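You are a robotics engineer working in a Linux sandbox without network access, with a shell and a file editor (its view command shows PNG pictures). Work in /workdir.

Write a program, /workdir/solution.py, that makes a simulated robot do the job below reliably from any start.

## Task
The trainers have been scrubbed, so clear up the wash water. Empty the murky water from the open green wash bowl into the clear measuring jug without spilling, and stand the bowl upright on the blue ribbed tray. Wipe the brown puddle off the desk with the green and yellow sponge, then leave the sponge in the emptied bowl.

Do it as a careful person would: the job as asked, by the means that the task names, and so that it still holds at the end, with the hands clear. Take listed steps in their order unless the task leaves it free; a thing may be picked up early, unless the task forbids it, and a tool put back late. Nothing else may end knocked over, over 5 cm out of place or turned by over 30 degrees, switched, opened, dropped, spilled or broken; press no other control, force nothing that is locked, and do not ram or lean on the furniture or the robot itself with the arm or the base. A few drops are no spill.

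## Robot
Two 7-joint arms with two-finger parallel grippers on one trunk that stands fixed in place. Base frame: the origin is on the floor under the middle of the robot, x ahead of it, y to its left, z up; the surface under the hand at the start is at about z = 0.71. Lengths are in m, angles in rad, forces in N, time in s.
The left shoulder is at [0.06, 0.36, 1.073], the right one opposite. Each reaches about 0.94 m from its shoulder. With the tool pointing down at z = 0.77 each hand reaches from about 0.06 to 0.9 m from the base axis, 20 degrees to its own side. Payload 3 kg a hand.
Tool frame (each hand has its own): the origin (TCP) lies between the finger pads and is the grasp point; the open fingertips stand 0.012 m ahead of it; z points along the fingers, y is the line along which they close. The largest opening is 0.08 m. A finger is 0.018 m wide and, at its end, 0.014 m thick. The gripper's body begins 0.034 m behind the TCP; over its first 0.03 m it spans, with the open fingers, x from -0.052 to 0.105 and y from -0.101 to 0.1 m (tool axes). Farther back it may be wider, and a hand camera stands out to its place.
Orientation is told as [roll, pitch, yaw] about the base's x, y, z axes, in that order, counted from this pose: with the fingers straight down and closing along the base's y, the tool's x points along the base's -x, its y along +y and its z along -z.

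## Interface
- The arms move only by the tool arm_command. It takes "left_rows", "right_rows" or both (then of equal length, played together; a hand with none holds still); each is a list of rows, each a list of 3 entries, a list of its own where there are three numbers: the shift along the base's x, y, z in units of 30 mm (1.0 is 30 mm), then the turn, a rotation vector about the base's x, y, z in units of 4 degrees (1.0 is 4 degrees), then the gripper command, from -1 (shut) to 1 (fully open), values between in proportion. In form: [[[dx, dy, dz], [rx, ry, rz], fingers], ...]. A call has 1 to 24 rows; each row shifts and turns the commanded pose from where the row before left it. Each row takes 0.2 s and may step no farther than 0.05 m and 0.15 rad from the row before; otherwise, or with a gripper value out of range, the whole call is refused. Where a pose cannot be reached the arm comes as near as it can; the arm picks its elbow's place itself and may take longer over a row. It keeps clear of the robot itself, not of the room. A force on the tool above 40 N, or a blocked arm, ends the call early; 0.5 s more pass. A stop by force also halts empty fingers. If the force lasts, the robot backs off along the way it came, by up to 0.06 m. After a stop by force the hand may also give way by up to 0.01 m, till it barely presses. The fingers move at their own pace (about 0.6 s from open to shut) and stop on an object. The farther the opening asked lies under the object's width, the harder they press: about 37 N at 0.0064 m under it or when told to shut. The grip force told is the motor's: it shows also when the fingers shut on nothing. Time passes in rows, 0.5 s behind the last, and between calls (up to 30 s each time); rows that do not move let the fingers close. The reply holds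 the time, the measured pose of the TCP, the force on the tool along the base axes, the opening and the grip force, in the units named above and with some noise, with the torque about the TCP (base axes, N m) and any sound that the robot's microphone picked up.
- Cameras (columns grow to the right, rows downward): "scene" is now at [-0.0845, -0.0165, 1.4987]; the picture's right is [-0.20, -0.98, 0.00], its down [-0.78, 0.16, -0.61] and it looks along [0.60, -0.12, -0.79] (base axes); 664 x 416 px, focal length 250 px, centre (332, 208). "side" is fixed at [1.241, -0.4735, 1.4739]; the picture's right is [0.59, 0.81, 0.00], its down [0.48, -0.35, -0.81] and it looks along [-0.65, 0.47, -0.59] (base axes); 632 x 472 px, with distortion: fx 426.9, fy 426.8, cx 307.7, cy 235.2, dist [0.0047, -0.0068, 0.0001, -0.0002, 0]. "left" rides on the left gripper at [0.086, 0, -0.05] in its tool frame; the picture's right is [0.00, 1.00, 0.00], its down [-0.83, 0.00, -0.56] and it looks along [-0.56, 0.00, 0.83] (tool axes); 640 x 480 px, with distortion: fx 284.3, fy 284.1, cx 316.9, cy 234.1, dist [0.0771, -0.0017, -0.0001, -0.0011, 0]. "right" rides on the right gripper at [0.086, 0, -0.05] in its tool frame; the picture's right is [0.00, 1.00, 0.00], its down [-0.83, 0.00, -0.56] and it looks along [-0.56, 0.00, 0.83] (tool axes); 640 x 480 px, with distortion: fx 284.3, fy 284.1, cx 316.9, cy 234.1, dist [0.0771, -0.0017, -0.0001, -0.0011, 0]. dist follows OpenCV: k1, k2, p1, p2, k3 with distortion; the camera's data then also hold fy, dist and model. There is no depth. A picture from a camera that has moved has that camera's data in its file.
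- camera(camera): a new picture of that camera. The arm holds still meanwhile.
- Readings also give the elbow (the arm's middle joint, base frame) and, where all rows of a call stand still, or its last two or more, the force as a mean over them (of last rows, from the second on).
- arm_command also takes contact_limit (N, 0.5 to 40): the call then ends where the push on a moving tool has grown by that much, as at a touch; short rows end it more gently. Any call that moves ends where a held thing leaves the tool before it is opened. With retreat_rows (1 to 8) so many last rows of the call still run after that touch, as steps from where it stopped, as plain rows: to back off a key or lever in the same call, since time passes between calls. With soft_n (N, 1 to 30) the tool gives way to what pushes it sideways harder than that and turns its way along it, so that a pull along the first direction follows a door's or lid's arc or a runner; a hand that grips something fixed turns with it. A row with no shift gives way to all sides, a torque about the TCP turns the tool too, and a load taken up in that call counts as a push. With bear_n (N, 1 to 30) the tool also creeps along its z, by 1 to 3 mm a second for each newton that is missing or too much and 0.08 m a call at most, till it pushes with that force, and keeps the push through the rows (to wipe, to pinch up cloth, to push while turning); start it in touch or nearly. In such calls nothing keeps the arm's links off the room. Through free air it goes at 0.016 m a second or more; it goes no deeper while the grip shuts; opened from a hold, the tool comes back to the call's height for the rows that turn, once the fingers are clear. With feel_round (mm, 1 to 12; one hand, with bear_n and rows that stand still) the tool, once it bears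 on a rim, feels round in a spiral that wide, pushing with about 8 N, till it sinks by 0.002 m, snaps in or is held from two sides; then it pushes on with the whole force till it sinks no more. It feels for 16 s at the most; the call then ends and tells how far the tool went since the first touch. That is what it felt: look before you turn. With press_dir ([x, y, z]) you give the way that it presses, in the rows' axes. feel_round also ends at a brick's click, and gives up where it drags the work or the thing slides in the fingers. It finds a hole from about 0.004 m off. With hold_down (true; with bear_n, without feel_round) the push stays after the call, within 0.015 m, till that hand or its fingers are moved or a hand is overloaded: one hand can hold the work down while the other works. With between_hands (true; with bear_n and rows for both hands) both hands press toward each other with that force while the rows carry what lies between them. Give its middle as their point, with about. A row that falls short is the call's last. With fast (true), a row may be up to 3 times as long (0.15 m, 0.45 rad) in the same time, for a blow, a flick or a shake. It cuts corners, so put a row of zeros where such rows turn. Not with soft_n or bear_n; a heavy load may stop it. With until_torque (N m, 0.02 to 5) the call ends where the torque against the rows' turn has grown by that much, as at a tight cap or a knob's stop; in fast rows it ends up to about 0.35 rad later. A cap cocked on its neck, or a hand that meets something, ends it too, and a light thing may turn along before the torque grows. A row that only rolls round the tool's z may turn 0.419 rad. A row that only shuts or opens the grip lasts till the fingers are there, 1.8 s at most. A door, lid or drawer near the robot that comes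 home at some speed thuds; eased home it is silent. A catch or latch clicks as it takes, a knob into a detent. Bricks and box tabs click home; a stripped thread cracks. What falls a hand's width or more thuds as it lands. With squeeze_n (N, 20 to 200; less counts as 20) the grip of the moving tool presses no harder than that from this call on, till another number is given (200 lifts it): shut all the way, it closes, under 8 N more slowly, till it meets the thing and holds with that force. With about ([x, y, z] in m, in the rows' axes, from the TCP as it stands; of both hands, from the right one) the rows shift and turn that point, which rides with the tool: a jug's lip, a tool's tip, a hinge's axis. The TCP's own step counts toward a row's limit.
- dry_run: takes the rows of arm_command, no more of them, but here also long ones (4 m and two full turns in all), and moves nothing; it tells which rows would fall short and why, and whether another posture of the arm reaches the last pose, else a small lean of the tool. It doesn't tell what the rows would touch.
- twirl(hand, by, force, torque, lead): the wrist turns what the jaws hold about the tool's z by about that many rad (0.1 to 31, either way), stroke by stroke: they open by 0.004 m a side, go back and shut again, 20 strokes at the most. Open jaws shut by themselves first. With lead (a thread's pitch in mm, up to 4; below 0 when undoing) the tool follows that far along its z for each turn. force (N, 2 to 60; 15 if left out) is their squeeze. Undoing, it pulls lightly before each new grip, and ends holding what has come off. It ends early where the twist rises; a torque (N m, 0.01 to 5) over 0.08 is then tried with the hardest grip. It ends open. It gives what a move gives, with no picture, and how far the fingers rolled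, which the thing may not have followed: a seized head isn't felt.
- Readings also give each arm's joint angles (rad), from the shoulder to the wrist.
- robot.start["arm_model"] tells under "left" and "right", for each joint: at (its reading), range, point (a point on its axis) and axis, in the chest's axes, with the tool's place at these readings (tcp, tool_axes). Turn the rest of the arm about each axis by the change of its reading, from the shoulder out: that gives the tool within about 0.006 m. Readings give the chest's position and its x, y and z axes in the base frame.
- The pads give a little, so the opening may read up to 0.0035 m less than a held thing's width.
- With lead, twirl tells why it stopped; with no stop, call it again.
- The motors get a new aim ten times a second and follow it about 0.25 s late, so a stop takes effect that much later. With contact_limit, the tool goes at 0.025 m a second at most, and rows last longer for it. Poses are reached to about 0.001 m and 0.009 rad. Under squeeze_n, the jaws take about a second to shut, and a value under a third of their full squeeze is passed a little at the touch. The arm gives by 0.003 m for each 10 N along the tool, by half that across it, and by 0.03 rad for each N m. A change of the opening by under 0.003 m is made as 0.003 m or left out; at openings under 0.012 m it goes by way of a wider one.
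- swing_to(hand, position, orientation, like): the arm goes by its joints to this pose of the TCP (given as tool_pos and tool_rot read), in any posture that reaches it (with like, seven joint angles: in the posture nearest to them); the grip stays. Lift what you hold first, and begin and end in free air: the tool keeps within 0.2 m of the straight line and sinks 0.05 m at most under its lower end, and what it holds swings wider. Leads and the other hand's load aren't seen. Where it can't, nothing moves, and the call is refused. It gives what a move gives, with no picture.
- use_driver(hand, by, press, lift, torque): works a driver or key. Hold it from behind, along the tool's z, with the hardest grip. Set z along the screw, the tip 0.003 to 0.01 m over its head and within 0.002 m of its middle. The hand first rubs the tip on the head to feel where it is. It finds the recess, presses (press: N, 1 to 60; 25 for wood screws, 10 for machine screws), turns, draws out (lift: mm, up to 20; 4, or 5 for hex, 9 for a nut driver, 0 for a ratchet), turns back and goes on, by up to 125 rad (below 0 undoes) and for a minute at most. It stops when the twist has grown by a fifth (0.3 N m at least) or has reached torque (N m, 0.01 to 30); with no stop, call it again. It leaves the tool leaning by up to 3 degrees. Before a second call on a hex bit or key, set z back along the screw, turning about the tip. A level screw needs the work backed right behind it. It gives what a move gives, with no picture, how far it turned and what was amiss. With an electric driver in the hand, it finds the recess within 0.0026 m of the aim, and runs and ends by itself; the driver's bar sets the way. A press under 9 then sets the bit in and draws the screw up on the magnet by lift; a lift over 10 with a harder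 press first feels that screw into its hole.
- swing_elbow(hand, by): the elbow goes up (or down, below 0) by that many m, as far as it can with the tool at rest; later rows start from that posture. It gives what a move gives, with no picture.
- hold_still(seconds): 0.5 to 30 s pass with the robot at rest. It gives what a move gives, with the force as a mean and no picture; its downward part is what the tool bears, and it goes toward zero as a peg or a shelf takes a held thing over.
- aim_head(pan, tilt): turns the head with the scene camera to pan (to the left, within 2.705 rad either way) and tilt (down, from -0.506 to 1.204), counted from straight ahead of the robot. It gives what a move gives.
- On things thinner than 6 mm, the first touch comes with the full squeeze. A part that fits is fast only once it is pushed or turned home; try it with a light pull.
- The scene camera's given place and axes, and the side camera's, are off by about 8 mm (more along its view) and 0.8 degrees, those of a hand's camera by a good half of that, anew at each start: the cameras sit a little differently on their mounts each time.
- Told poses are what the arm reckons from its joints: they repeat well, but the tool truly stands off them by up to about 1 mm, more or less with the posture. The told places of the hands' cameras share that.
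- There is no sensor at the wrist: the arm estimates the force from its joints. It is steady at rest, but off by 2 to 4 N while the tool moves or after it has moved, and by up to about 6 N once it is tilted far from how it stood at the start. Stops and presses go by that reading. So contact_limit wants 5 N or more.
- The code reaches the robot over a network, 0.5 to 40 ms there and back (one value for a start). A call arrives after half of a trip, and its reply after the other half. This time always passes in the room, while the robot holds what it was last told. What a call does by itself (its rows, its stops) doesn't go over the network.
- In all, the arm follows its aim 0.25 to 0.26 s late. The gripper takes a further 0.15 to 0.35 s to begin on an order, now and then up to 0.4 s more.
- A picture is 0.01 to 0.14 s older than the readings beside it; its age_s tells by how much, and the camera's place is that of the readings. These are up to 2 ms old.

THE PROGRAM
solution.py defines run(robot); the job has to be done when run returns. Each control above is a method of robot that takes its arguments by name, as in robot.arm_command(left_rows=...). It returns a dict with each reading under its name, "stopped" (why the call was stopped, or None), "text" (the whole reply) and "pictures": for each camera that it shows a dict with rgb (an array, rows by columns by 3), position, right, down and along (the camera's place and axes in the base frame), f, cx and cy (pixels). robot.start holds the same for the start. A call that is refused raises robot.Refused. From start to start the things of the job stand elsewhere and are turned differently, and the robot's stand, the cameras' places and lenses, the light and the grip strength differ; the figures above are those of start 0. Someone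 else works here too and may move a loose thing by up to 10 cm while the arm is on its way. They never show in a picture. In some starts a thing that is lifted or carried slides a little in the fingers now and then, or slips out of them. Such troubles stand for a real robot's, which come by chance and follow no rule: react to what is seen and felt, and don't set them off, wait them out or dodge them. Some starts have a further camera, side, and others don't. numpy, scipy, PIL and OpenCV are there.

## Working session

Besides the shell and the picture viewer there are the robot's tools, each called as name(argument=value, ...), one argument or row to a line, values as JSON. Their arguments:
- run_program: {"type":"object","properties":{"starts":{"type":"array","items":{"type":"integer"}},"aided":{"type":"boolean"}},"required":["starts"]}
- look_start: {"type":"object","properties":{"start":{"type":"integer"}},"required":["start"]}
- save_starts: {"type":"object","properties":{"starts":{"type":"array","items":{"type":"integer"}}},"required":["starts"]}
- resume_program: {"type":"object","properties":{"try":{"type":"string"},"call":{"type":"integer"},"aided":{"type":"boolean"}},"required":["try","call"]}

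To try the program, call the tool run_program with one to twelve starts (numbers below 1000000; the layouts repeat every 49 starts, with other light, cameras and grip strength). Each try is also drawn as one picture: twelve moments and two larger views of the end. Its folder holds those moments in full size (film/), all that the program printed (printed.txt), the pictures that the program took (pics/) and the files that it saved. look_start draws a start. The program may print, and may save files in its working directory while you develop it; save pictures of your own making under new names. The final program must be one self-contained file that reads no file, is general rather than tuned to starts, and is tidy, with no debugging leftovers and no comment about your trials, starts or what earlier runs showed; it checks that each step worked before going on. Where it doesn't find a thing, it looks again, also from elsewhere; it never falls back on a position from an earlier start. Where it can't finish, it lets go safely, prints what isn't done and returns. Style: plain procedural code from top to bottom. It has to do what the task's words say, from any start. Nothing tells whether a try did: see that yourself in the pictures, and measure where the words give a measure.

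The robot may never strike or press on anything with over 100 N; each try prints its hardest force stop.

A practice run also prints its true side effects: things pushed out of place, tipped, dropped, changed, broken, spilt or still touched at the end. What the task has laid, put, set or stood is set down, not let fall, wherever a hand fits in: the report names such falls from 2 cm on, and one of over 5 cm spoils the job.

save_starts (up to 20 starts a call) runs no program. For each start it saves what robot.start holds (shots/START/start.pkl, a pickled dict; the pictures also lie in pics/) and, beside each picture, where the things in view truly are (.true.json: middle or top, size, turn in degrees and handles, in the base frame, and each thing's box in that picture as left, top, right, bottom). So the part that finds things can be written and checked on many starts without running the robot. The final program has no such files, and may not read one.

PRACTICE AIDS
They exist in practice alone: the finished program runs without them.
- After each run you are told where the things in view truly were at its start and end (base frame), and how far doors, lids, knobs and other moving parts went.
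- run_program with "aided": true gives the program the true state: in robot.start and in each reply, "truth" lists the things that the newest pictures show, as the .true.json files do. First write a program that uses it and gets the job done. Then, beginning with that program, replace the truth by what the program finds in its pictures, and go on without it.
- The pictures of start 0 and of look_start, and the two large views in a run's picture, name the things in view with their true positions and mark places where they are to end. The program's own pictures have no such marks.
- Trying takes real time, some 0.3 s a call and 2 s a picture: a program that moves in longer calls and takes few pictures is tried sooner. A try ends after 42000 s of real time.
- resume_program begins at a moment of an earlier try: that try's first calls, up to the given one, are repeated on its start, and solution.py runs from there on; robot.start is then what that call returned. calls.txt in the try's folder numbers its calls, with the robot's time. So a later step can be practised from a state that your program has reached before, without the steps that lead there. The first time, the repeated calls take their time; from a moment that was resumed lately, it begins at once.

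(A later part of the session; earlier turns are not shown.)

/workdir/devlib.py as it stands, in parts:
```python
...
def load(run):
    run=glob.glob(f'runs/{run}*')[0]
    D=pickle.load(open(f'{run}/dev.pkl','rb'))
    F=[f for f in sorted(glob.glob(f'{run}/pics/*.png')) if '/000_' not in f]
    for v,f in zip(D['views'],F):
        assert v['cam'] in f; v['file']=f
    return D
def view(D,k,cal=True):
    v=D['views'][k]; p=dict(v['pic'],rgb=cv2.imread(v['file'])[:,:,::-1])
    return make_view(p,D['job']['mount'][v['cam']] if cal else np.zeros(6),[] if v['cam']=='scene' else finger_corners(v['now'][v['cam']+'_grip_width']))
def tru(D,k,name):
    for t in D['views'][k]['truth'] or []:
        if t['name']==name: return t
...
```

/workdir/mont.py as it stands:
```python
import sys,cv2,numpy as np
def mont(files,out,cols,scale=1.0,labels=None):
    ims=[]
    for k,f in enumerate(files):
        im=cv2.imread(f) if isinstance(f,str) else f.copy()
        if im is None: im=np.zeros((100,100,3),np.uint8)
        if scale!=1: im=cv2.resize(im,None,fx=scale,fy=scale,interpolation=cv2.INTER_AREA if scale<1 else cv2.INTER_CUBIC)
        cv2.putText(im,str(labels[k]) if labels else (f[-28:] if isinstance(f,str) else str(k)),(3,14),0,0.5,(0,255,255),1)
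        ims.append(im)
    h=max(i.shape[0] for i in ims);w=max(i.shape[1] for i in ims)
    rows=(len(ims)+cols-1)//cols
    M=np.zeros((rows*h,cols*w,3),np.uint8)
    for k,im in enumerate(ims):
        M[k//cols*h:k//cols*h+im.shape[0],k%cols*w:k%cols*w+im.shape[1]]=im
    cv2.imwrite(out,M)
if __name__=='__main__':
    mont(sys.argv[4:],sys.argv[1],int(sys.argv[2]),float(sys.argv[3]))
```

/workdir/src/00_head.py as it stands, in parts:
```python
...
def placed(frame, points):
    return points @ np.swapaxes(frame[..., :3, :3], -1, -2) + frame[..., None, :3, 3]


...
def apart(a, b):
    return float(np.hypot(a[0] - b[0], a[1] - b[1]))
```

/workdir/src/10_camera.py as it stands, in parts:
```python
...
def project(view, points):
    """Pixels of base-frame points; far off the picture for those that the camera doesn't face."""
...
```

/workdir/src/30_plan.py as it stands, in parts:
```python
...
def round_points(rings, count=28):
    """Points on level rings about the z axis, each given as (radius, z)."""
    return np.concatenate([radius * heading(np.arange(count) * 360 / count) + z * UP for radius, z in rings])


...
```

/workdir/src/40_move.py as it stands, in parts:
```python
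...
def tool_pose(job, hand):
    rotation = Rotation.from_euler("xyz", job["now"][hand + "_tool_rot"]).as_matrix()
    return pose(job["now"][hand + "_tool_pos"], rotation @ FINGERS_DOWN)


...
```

run_program(
  starts=[0,65,85,101,102,103,104,105],
  aided=true,
)

```text
start 0: the program ran to its end; ended at 195 s after 109 calls; force stops 0; side effects: none; picture: runs/016_start0/film.png
truly, at the start (base frame, m): wash bowl middle [0.808, 0.349, 0.755], turned 83.0 degrees; measuring jug middle [0.422, 0.181, 0.782], turned -153.0 degrees; drying tray top [0.42, -0.1, 0.717], turned -90.0 degrees; sponge middle [0.707, -0.375, 0.726]
truly, at the end (base frame, m): wash bowl middle [0.419, -0.098, 0.762], turned -22.0 degrees; measuring jug middle [0.422, 0.181, 0.782], turned -153.0 degrees; drying tray top [0.42, -0.1, 0.717], turned -90.0 degrees; sponge middle [0.419, -0.099, 0.742]; nail brush middle [0.56, -0.445, 0.727], turned -102.0 degrees
truly, parts that move: left desk drawer slides from 0 (shut) to 260 (open) mm: 0 at the start, 0 to 0 on the way, 0 at the end; lamp head turns from 0 (shut) to 30 (open) degrees: 0.1 at the start, 0.1 to 0.1 on the way, 0.1 at the end; lamp switch turns from 0 (shut) to 60 (open) degrees: 60 at the start, 60 to 60 on the way, 60 at the end; right desk drawer slides from 0 (shut) to 260 (open) mm: 0 at the start, 0 to 0 on the way, 0 at the end; insole ball turns from -50 (shut) to 65 (open) degrees: -0 at the start, -0 to -0 on the way, -0 at the end; insole ball turns from -50 (shut) to 65 (open) degrees: -0 at the start, -0 to -0 on the way, -0 at the end

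start 65: the program ran to its end; ended at 177 s after 98 calls; force stops 0; side effects: sponge is still touched; picture: runs/016_start65/film.png
truly, at the start (base frame, m): wash bowl middle [0.946, 0.307, 0.755], turned -103.0 degrees; measuring jug middle [0.707, 0.203, 0.782], turned -104.0 degrees; drying tray top [0.396, -0.001, 0.717], turned -85.0 degrees; sponge middle [0.667, -0.348, 0.726]
truly, at the end (base frame, m): wash bowl middle [0.394, -0.001, 0.762], turned 179.0 degrees; measuring jug middle [0.707, 0.203, 0.782], turned -104.0 degrees; drying tray top [0.396, -0.001, 0.717], turned -85.0 degrees; sponge middle [0.67, -0.104, 0.783]; sticker middle [0.712, -0.18, 0.71], turned -81.0 degrees; yellow toothbrush middle [0.89, -0.2, 0.718], turned -90.0 degrees; black tin lid middle [0.558, -0.335, 0.727], turned -90.0 degrees; black polish tin middle [0.558, -0.335, 0.719], turned -90.0 degrees; drying tray middle [0.396, -0.001, 0.719], turned -85.0 degrees; left insole middle [0.965, -0.059, 0.712], turned 8.0 degrees; right insole middle [0.969, -0.068, 0.716], turned 6.0 degrees; left desk drawer middle [0.411, 0.06, 0.615], slid to 0.0 (shut 0.0, open 0.26); nail brush middle [0.56, -0.445, 0.727], turned -102.0 degrees; right trainer middle [0.83, -0.45, 0.758], turned -90.0 degrees; insole ball middle [1.059, -0.057, 0.716], turned to -0.0 degrees (shut -50.0, open 65.0); left trainer middle [1.01, 0.141, 0.763], turned 1.0 degrees
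truly, parts that move: left desk drawer slides from 0 (shut) to 260 (open) mm: 0 at the start, 0 to 0 on the way, 0 at the end; lamp head turns from 0 (shut) to 30 (open) degrees: 0.1 at the start, 0.1 to 0.1 on the way, 0.1 at the end; lamp switch turns from 0 (shut) to 60 (open) degrees: 60 at the start, 60 to 60 on the way, 60 at the end; insole ball turns from -50 (shut) to 65 (open) degrees: -0 at the start, -0 to -0 on the way, -0 at the end; insole toe turns from -50 (shut) to 65 (open) degrees: -0 at the start, -0 to -0 on the way, -0 at the end; right desk drawer slides from 0 (shut) to 260 (open) mm: 0 at the start, 0 to 0 on the way, 0 at the end
Not done: the right hand did not get to its place (stopped in row 6 (right hand): the held thing left the tool; the commanded pose is now the measured one)

start 85: the program ran to its end; ended at 195 s after 109 calls; force stops 0; side effects: none; picture: runs/016_start85/film.png
truly, at the start (base frame, m): wash bowl middle [0.734, 0.306, 0.755], turned 16.0 degrees; measuring jug middle [0.347, 0.184, 0.782], turned 159.0 degrees; drying tray top [0.403, -0.098, 0.717], turned -2.0 degrees; sponge middle [0.653, -0.455, 0.726]; lamp head middle [0.978, 0.214, 1.054], turned to 0.1 degrees (shut 0.0, open 30.0)
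truly, at the end (base frame, m): wash bowl middle [0.368, -0.1, 0.762], turned -45.0 degrees; measuring jug middle [0.347, 0.184, 0.782], turned 159.0 degrees; drying tray top [0.403, -0.098, 0.717], turned -2.0 degrees; sponge middle [0.369, -0.098, 0.741]; nail brush middle [0.51, -0.445, 0.727], turned -102.0 degrees; black tin lid middle [0.508, -0.335, 0.727], turned -90.0 degrees; black polish tin middle [0.508, -0.335, 0.719], turned -90.0 degrees
truly, parts that move: lamp head turns from 0 (shut) to 30 (open) degrees: 0.1 at the start, 0.1 to 0.1 on the way, 0.1 at the end; left desk drawer slides from 0 (shut) to 260 (open) mm: 0 at the start, 0 to 0 on the way, 0 at the end; lamp switch turns from 0 (shut) to 60 (open) degrees: 60 at the start, 60 to 60 on the way, 60 at the end; right desk drawer slides from 0 (shut) to 260 (open) mm: 0 at the start, 0 to 0 on the way, 0 at the end; insole ball turns from -50 (shut) to 65 (open) degrees: -0 at the start, -0 to -0 on the way, -0 at the end; insole ball turns from -50 (shut) to 65 (open) degrees: -0 at the start, -0 to -0 on the way, -0 at the end

start 101: the program ran to its end; ended at 175 s after 96 calls; force stops 0; side effects: sponge is still touched; picture: runs/016_start101/film.png
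truly, at the start (base frame, m): wash bowl middle [0.767, 0.303, 0.755], turned -173.0 degrees; measuring jug middle [0.492, 0.28, 0.782], turned -49.0 degrees; drying tray top [0.352, -0.051, 0.717], turned -92.0 degrees; sponge middle [0.66, -0.399, 0.726]; sticker middle [0.662, -0.18, 0.71], turned -81.0 degrees; black tin lid middle [0.508, -0.335, 0.727], turned -90.0 degrees; black polish tin middle [0.508, -0.335, 0.719], turned -90.0 degrees
truly, at the end (base frame, m): wash bowl middle [0.349, -0.046, 0.762], turned 99.0 degrees; measuring jug middle [0.492, 0.28, 0.782], turned -49.0 degrees; drying tray top [0.352, -0.051, 0.717], turned -92.0 degrees; sponge middle [0.618, -0.108, 0.79]; sticker middle [0.662, -0.18, 0.71], turned -81.0 degrees; yellow toothbrush middle [0.84, -0.2, 0.718], turned -90.0 degrees; black tin lid middle [0.508, -0.335, 0.727], turned -90.0 degrees; black polish tin middle [0.508, -0.335, 0.719], turned -90.0 degrees; drying tray middle [0.352, -0.051, 0.719], turned -92.0 degrees; left insole middle [0.915, -0.059, 0.712], turned 8.0 degrees; right insole middle [0.919, -0.068, 0.716], turned 6.0 degrees; left desk drawer middle [0.361, 0.06, 0.615], slid to 0.0 (shut 0.0, open 0.26); nail brush middle [0.51, -0.445, 0.727], turned -102.0 degrees; right trainer middle [0.78, -0.45, 0.758], turned -90.0 degrees; insole ball middle [1.005, -0.048, 0.712], turned to -0.0 degrees (shut -50.0, open 65.0); insole ball middle [1.009, -0.057, 0.716], turned to -0.0 degrees (shut -50.0, open 65.0)
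truly, parts that move: lamp head turns from 0 (shut) to 30 (open) degrees: 0.1 at the start, 0.1 to 0.1 on the way, 0.1 at the end; left desk drawer slides from 0 (shut) to 260 (open) mm: 0 at the start, 0 to 0 on the way, 0 at the end; lamp switch turns from 0 (shut) to 60 (open) degrees: 60 at the start, 60 to 60 on the way, 60 at the end; right desk drawer slides from 0 (shut) to 260 (open) mm: 0 at the start, 0 to 0 on the way, 0 at the end; insole ball turns from -50 (shut) to 65 (open) degrees: -0 at the start, -0 to -0 on the way, -0 at the end; insole ball turns from -50 (shut) to 65 (open) degrees: -0 at the start, -0 to -0 on the way, -0 at the end
Not done: the right hand did not get to its place (stopped in row 6 (right hand): the held thing left the tool; the commanded pose is now the measured one)

start 102: the program ran to its end; ended at 195 s after 108 calls; force stops 0; side effects: none; picture: runs/016_start102/film.png
truly, at the start (base frame, m): wash bowl middle [0.836, 0.305, 0.755], turned 96.0 degrees; measuring jug middle [0.543, 0.269, 0.782], turned 103.0 degrees; drying tray top [0.382, -0.129, 0.717], turned 92.0 degrees; sponge middle [0.737, -0.16, 0.726]
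truly, at the end (base frame, m): wash bowl middle [0.379, -0.132, 0.762], turned 7.0 degrees; measuring jug middle [0.543, 0.269, 0.782], turned 103.0 degrees; drying tray top [0.382, -0.129, 0.717], turned 92.0 degrees; sponge middle [0.378, -0.13, 0.742]; nail brush middle [0.51, -0.445, 0.727], turned -102.0 degrees; black tin lid middle [0.508, -0.335, 0.727], turned -90.0 degrees; black polish tin middle [0.508, -0.335, 0.719], turned -90.0 degrees
truly, parts that move: lamp head turns from 0 (shut) to 30 (open) degrees: 0.1 at the start, 0.1 to 0.1 on the way, 0.1 at the end; left desk drawer slides from 0 (shut) to 260 (open) mm: 0 at the start, 0 to 0 on the way, 0 at the end; lamp switch turns from 0 (shut) to 60 (open) degrees: 60 at the start, 60 to 60 on the way, 60 at the end; right desk drawer slides from 0 (shut) to 260 (open) mm: 0 at the start, 0 to 0 on the way, 0 at the end; insole ball turns from -50 (shut) to 65 (open) degrees: -0 at the start, -0 to -0 on the way, -0 at the end; insole ball turns from -50 (shut) to 65 (open) degrees: -0 at the start, -0 to -0 on the way, -0 at the end; insole toe turns from -50 (shut) to 65 (open) degrees: -0 at the start, -0 to -0 on the way, -0 at the end; insole toe turns from -50 (shut) to 65 (open) degrees: -0 at the start, -0 to -0 on the way, -0 at the end

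start 103: the program ran to its end; ended at 193 s after 108 calls; force stops 0; side effects: none; picture: runs/016_start103/film.png
truly, at the start (base frame, m): wash bowl middle [0.715, 0.189, 0.755], turned -23.0 degrees; measuring jug middle [0.472, 0.295, 0.782], turned 88.0 degrees; drying tray top [0.391, 0.001, 0.717], turned 6.0 degrees; sponge middle [0.669, -0.333, 0.726]
truly, at the end (base frame, m): wash bowl middle [0.391, -0.001, 0.762], turned -117.0 degrees; measuring jug middle [0.472, 0.295, 0.782], turned 88.0 degrees; drying tray top [0.391, 0.001, 0.717], turned 6.0 degrees; sponge middle [0.39, 0.001, 0.742]; nail brush middle [0.56, -0.445, 0.727], turned -102.0 degrees
truly, parts that move: left desk drawer slides from 0 (shut) to 260 (open) mm: 0 at the start, 0 to 0 on the way, 0 at the end; lamp head turns from 0 (shut) to 30 (open) degrees: 0.1 at the start, 0.1 to 0.1 on the way, 0.1 at the end; right desk drawer slides from 0 (shut) to 260 (open) mm: 0 at the start, 0 to 0 on the way, 0 at the end; insole ball turns from -50 (shut) to 65 (open) degrees: -0 at the start, -0 to -0 on the way, -0 at the end; insole ball turns from -50 (shut) to 65 (open) degrees: -0 at the start, -0 to -0 on the way, -0 at the end

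start 104: the program ran to its end; ended at 200 s after 110 calls; force stops 0; side effects: none; picture: runs/016_start104/film.png
truly, at the start (base frame, m): wash bowl middle [0.778, 0.24, 0.755], turned -3.0 degrees; measuring jug middle [0.462, 0.201, 0.782], turned 43.0 degrees; drying tray top [0.37, -0.15, 0.717], turned -90.0 degrees; sponge middle [0.634, -0.549, 0.726]; lamp head middle [0.978, 0.164, 1.054], turned to 0.1 degrees (shut 0.0, open 30.0); lamp switch middle [1.028, 0.186, 1.127], turned to 60.0 degrees (shut 0.0, open 60.0)
truly, at the end (base frame, m): wash bowl middle [0.369, -0.147, 0.762], turned -115.0 degrees; measuring jug middle [0.462, 0.201, 0.782], turned 43.0 degrees; drying tray top [0.37, -0.15, 0.717], turned -90.0 degrees; sponge middle [0.369, -0.147, 0.742]; black tin lid middle [0.508, -0.385, 0.727], turned -90.0 degrees; tripod column middle [0.4, 0.84, 1.246], slid to 0.0009 (shut 0.0, open 0.38); nail brush middle [0.51, -0.495, 0.727], turned -102.0 degrees; black polish tin middle [0.508, -0.385, 0.719], turned -90.0 degrees
truly, parts that move: lamp head turns from 0 (shut) to 30 (open) degrees: 0.1 at the start, 0.1 to 0.1 on the way, 0.1 at the end; lamp switch turns from 0 (shut) to 60 (open) degrees: 60 at the start, 60 to 60 on the way, 60 at the end; tripod column slides from 0 (shut) to 380 (open) mm: 0.9 at the start, 0.9 to 0.9 on the way, 0.9 at the end; left desk drawer slides from 0 (shut) to 260 (open) mm: 0 at the start, 0 to 0 on the way, 0 at the end; right desk drawer slides from 0 (shut) to 260 (open) mm: 0 at the start, 0 to 0 on the way, 0 at the end; insole ball turns from -50 (shut) to 65 (open) degrees: -0 at the start, -0 to -0 on the way, -0 at the end; insole ball turns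 from -50 (shut) to 65 (open) degrees: -0 at the start, -0 to -0 on the way, -0 at the end; insole ball turns from -50 (shut) to 65 (open) degrees: -0 at the start, -0 to -0 on the way, -0 at the end

start 105: the program ran to its end; ended at 201 s after 109 calls; force stops 0; side effects: none; picture: runs/016_start105/film.png
truly, at the start (base frame, m): wash bowl middle [0.786, 0.325, 0.755], turned -137.0 degrees; measuring jug middle [0.638, 0.065, 0.782], turned -67.0 degrees; drying tray top [0.38, -0.05, 0.717], turned 179.0 degrees; sponge middle [0.684, -0.434, 0.726]
truly, at the end (base frame, m): wash bowl middle [0.377, -0.052, 0.762], turned 117.0 degrees; measuring jug middle [0.638, 0.065, 0.782], turned -67.0 degrees; drying tray top [0.38, -0.05, 0.717], turned 179.0 degrees; sponge middle [0.377, -0.048, 0.742]; nail brush middle [0.56, -0.445, 0.727], turned -102.0 degrees; black tin lid middle [0.558, -0.335, 0.727], turned -90.0 degrees
truly, parts that move: left desk drawer slides from 0 (shut) to 260 (open) mm: 0 at the start, 0 to 0 on the way, 0 at the end; lamp head turns from 0 (shut) to 30 (open) degrees: 0.1 at the start, 0.1 to 0.1 on the way, 0.1 at the end; right desk drawer slides from 0 (shut) to 260 (open) mm: 0 at the start, 0 to 0 on the way, 0 at the end; insole ball turns from -50 (shut) to 65 (open) degrees: -0 at the start, -0 to -0 on the way, -0 at the end; insole ball turns from -50 (shut) to 65 (open) degrees: -0 at the start, -0 to -0 on the way, -0 at the end; insole ball turns from -50 (shut) to 65 (open) degrees: -0 at the start, -0 to -0 on the way, -0 at the end
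```

```bash
cd /workdir; for s in 65 101; do awk '/== wipe/,0' runs/016_start$s/log.txt | cut -c1-230 | sed 's/ q \[.*\]//'; done; tail -3 runs/016_start65/calls.txt | cut -c1-300; python3 mont.py v/a.png 2 1 $(ls runs/016_start65/film/*.png | tail -2) $(ls runs/016_start101/film/*.png | tail -2)
```

```text
== wipe 157.8
 extend 22 0.0s 1.63 [ 0.17  0.97  0.27  1.53 -0.36  0.69 -1.03]
  play right 16  t 161.8 [0.6691, -0.1036, 0.9317] [-0.0, 0.0, 94.0] F [-0.2, 1.1, -0.4] T [0.05, -0.08, 0.12] w 0.0416 6.0  
  play right 12  t 164.7 [0.6688, -0.1039, 0.7443] [-0.0, 0.0, 94.0] F [0.5, 1.7, -0.2] T [-0.07, 0.16, 0.17] w 0.0416 5.3  
  play right 6 {'bear_n': 6} t 166.4 [0.6689, -0.104, 0.7352] [-0.0, 0.0, 94.0] F [-0.2, 0.5, 4.3] T [0.15, 0.01, 0.08] w 0.0419 6.2  
  play right 24 {'bear_n': 6} t 171.8 [0.6771, -0.1019, 0.731] [0.0, -0.0, 94.0] F [-3.3, 1.3, 7.1] T [-0.2, 0.14, 0.01] w 0.0408 7.1  
  play right 15 {'bear_n': 6} t 175.3 [0.6695, -0.1049, 0.7305] [0.0, 0.0, 94.0] F [-4.8, 0.6, 5.9] T [-0.19, -0.06, -0.02] w 0.0408 6.9  
  play right 13  t 176.9 [0.6693, -0.1051, 0.797] [0.0, 0.0, 94.0] F [1.0, 1.2, -0.8] T [0.0, 0.15, -0.03] w 0.0413 5.3 stopped in row 6 (right hand): the held thing left the tool; the
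== wipe 154.9
 extend 14 0.0s 1.58 [ 0.02  0.8   0.34  1.91 -0.51  0.52  0.75]
  play right 19  t 159.4 [0.6182, -0.1036, 0.9316] [0.0, -0.0, -2.0] F [0.2, -1.0, -0.2] T [0.06, 0.01, -0.02] w 0.0416 5.0  
  play right 12  t 162.4 [0.6169, -0.1037, 0.7437] [0.0, -0.0, -2.0] F [1.6, -1.0, 0.7] T [-0.11, 0.26, -0.16] w 0.0416 5.2  
  play right 6 {'bear_n': 6} t 164.1 [0.6176, -0.1036, 0.7381] [0.0, -0.0, -2.0] F [0.3, -0.7, 3.5] T [-0.09, 0.08, -0.12] w 0.0419 5.9  
  play right 24 {'bear_n': 6} t 169.4 [0.6179, -0.0976, 0.7344] [0.0, -0.0, -2.0] F [0.8, 2.2, 5.6] T [0.03, 0.03, 0.03] w 0.0409 6.4  
  play right 17 {'bear_n': 6} t 173.3 [0.6175, -0.1041, 0.7345] [0.0, 0.0, -2.0] F [1.1, 2.5, 6.6] T [-0.01, 0.23, -0.09] w 0.0409 7.2  
  play right 13  t 175.0 [0.6168, -0.1072, 0.8062] [-0.0, 1.0, -2.0] F [1.0, -1.2, 0.1] T [0.16, 0.09, -0.11] w 0.0413 5.7 stopped in row 6 (right hand): the held thing left the tool; 
96 171.8 s arm_command
97 175.3 s arm_command
98 176.9 s arm_command
```

View /workdir/runs/016_start101/film.png

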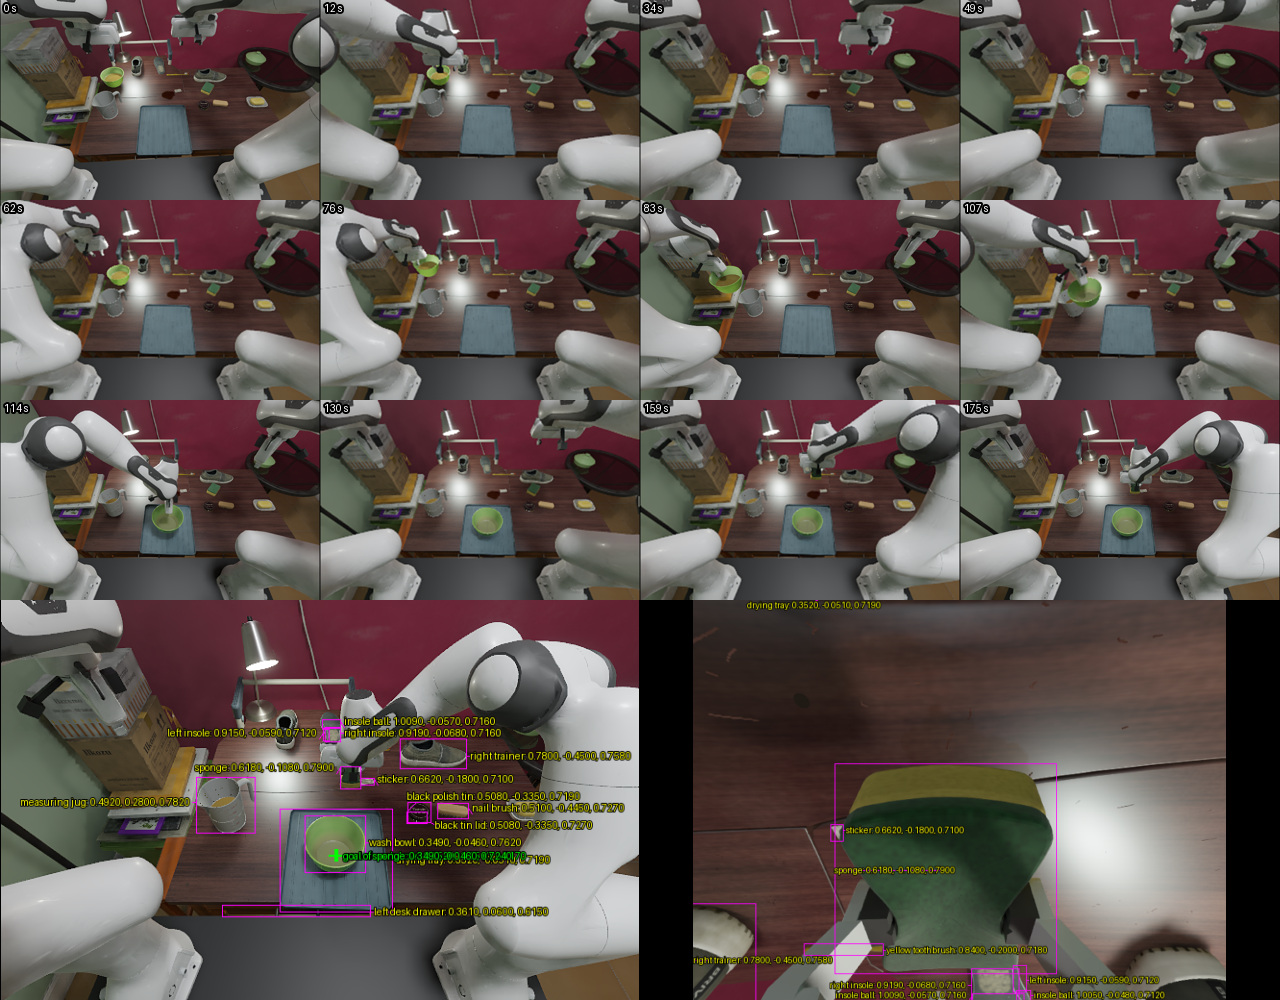

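```bash
cd /workdir && cat > inhand.py <<'EOF'
import sys
from devlib import *
for run in sorted(glob.glob(f'runs/{sys.argv[1]}*')):
    D=load(run[5:]); s=''; s2=''; last={}; mv=''
    for k,v in enumerate(D['views']):
        j={'now':v['now']}
        for n in('wash bowl','measuring jug','drying tray','sponge'):
            t=tru(D,k,n)
            if not t: continue
            c=np.array(t.get('centre',t.get('top')))
            if n=='wash bowl' and v['now']['left_grasp_force']>10 and v['grip'] is not None:
                B=tool_pose(j,'left')@np.linalg.inv(v['grip']); o=(np.linalg.inv(B)@[*c,1])[:3]+[0,0,.0445]
                s+=' %d:%s t%d'%(k,(o*1000).round().astype(int).tolist(),t['tilt']); last.pop(n,0)
            elif n=='sponge' and v['now']['right_grasp_force']>2:
                o=(np.linalg.inv(tool_pose(j,'right'))@[*c,1])[:3]; s2+=' %d:%s'%(k,(o*1000).round().astype(int).tolist()); last.pop(n,0)
            else:
                if n in last and apart(c,last[n])>0.006: mv+=f' MOVED {n} before look {k} {v["who"]} by {(c-last[n]).round(3)}'
                last[n]=c
    print(run[5:],'bowl',s,'| sponge',s2,mv)
EOF
python3 inhand.py 016; python3 inhand.py 015;  grep -h "brown\|extend" runs/016_start0/log.txt | cut -c1-150
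```

```text
016_start0 bowl  19:[0, -1, -2] t2 20:[-1, -1, -6] t2 21:[-1, -1, -6] t2 22:[-1, -2, -6] t2 23:[0, -2, -6] t2 24:[-1, -1, -6] t2 | sponge  32:[-1, -1, 15] 33:[-1, -1, 15] 34:[-1, -1, 15] 35:[-1, -1, 15] 
016_start101 bowl  19:[0, -2, -2] t2 20:[0, -3, -3] t2 21:[0, -3, -3] t2 22:[-1, -4, -2] t1 23:[0, -4, -3] t1 24:[0, -4, -3] t1 | sponge  32:[-1, 0, 16] 
016_start102 bowl  19:[-1, 1, -2] t2 20:[-1, 1, -2] t2 21:[-1, 1, -2] t2 22:[-1, 3, -3] t2 23:[-1, 3, -2] t2 24:[-1, 3, -2] t2 | sponge  32:[-2, -1, 14] 33:[-2, 0, 13] 34:[-2, 0, 13] 35:[-2, 0, 13] 
016_start103 bowl  19:[-1, 1, -1] t2 20:[-1, 2, -2] t1 21:[-1, 2, -2] t1 22:[-2, 1, -2] t1 23:[-1, 1, -1] t1 24:[-1, 1, -1] t1 | sponge  32:[-1, -1, 16] 33:[-1, 0, 16] 34:[-1, 0, 16] 35:[-2, -1, 16] 
016_start104 bowl  19:[-1, -2, -2] t2 20:[-1, -2, -3] t1 21:[-1, -2, -3] t1 22:[0, -3, -2] t2 23:[-1, -2, -2] t1 24:[-2, -2, -2] t1 | sponge  32:[-2, 0, 17] 33:[-1, 0, 17] 34:[-1, 0, 17] 35:[-2, 0, 17] 
016_start105 bowl  19:[-2, 3, -2] t2 20:[-2, 2, -2] t1 21:[-2, 2, -2] t1 22:[-1, 3, -2] t1 23:[-2, 2, -2] t1 24:[-2, 2, -2] t1 | sponge  32:[-3, 0, 14] 33:[-4, -1, 14] 34:[-4, -1, 14] 35:[-3, 0, 15] 
016_start65 bowl  19:[-1, -3, -2] t2 20:[-1, -2, -2] t1 21:[0, -2, -2] t1 22:[-1, -2, -2] t1 23:[-1, -2, -2] t1 24:[-1, -2, -2] t1 | sponge  32:[-1, -1, 13] 
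016_start85 bowl  19:[-1, 2, -2] t2 20:[-1, 2, -2] t2 21:[-1, 2, -2] t2 22:[-1, 4, -3] t1 23:[-1, 3, -2] t2 24:[-1, 3, -2] t2 | sponge  32:[0, -1, 17] 33:[-1, 0, 16] 34:[-1, 0, 16] 35:[-1, 0, 16] 
015_start0 bowl  19:[-2, -2, -2] t2 20:[-2, -2, -1] t1 21:[-1, -3, -1] t1 22:[-1, -2, -2] t1 23:[-1, -2, -2] t1 24:[-1, -2, -2] t1 | sponge  
015_start57 bowl  19:[-1, 2, -3] t2 20:[-2, 2, -3] t2 21:[-2, 2, -3] t2 22:[-1, 2, -2] t1 23:[-1, 2, -3] t1 24:[-1, 2, -3] t1 | sponge  32:[13, 0, 15] 33:[13, 0, 14] 34:[14, 0, 13] 35:[14, 0, 13] 36:[14, 0, 14] 
015_start65 bowl  19:[-2, -3, -1] t2 20:[-1, -3, -2] t1 21:[-1, -3, -2] t1 22:[-1, -2, -2] t1 23:[-1, -2, -2] t1 24:[-1, -2, -2] t1 25:[0, -2, -1] t1 26:[0, -2, -1] t1 | sponge  34:[-17, -1, 15] 
015_start85 bowl  19:[-1, -1, -1] t2 20:[-1, 0, -2] t1 21:[-1, 0, -2] t1 22:[-1, 0, -3] t2 23:[-1, -1, -3] t2 24:[-1, -1, -3] t2 | sponge  32:[0, -1, 14] 33:[0, 1, 13] 34:[-1, 1, 8] 35:[-1, 1, 8] 36:[0, 1, 7]  MOVED wash bowl before look 33 wipe by [-0.01  -0.008  0.   ] MOVED drying tray before look 33 wipe by [-0.012 -0.01   0.   ] MOVED wash bowl before look 34 wipe by [-0.015 -0.005  0.   ] MOVED drying tray before look 34 wipe by [-0.017 -0.005  0.   ]
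 brown [(2384, [0.668, -0.104])]
 extend 14 0.0s 2.61 [-0.29  0.88  0.22  1.58  0.07  0.61  0.31]
 extend 60 0.1s 4.38 [-0.38  0.41  0.28  1.88  0.14  0.79  0.3 ]
 extend 300 0.6s 6.02 [-0.47  0.19  0.53  2.15  0.07  0.99 -0.85]
 extend 60 0.1s 8.93 [-0.77 -0.79  1.68  2.49 -0.73  1.23  0.69]
 extend 17 0.0s 2.02 [-0.16  0.76  0.16  1.86 -0.32  0.31 -1.33]
 extend 60 0.1s 3.82 [-0.3   0.26  0.32  2.15 -0.16  0.53 -1.44]
 extend 300 0.5s 6.55 [ 0.15  0.44  0.42  1.79 -0.22  1.19  1.54]
 extend 60 0.1s 11.82 [ 0.07  0.04 -0.2   2.53  1.31  1.73 -1.03]
 extend 8 0.0s 1.63 [-0.43  0.19  0.49  2.15  0.08  0.99 -0.86]
 extend 3 0.0s 4.63 [-0.79 -0.69  1.7   2.48 -0.8   1.29  0.75]
 extend 60 0.1s 4.81 [ 0.24  0.77  0.54  1.87 -0.26  0.72 -0.35]
 extend 60 0.1s 6.1 [-0.28  0.84  0.26  1.77 -0.35  0.58  1.04]
 extend 14 0.0s 1.65 [ 0.06  0.88  0.31  1.74 -0.43  0.59  1.15]
 brown []
 extend 13 0.0s 2.43 [ 0.16  0.4   0.36  2.53 -0.54  0.27  1.55]
```

```bash
cd /workdir
cat > t6.py <<'EOF'
from devlib import *
ims=[]
for r,ks in(('016_start0',(18,19,20,22)),('016_start103',(18,20))):
    D=load(r); g=D['job']['grip']
    for k in ks:
        v=view(D,k); im=v['rgb'][:,:,::-1].copy(); B=tool_pose({'now':D['views'][k]['now']},'left')@np.linalg.inv(g)
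        for ring,c in(((0.0825,-0.001),(0,0,255)),((0.079,0),(255,0,0)),((.063,-.075),(0,255,255))):
            for p in project(v,placed(B,round_points([ring],90))): cv2.circle(im,(int(p[0]),int(p[1])),1,c,-1)
        ims.append(im)
mont(ims,'v/a.png',3,0.75)
EOF
python3 t6.py
```

```text
(no output)
```

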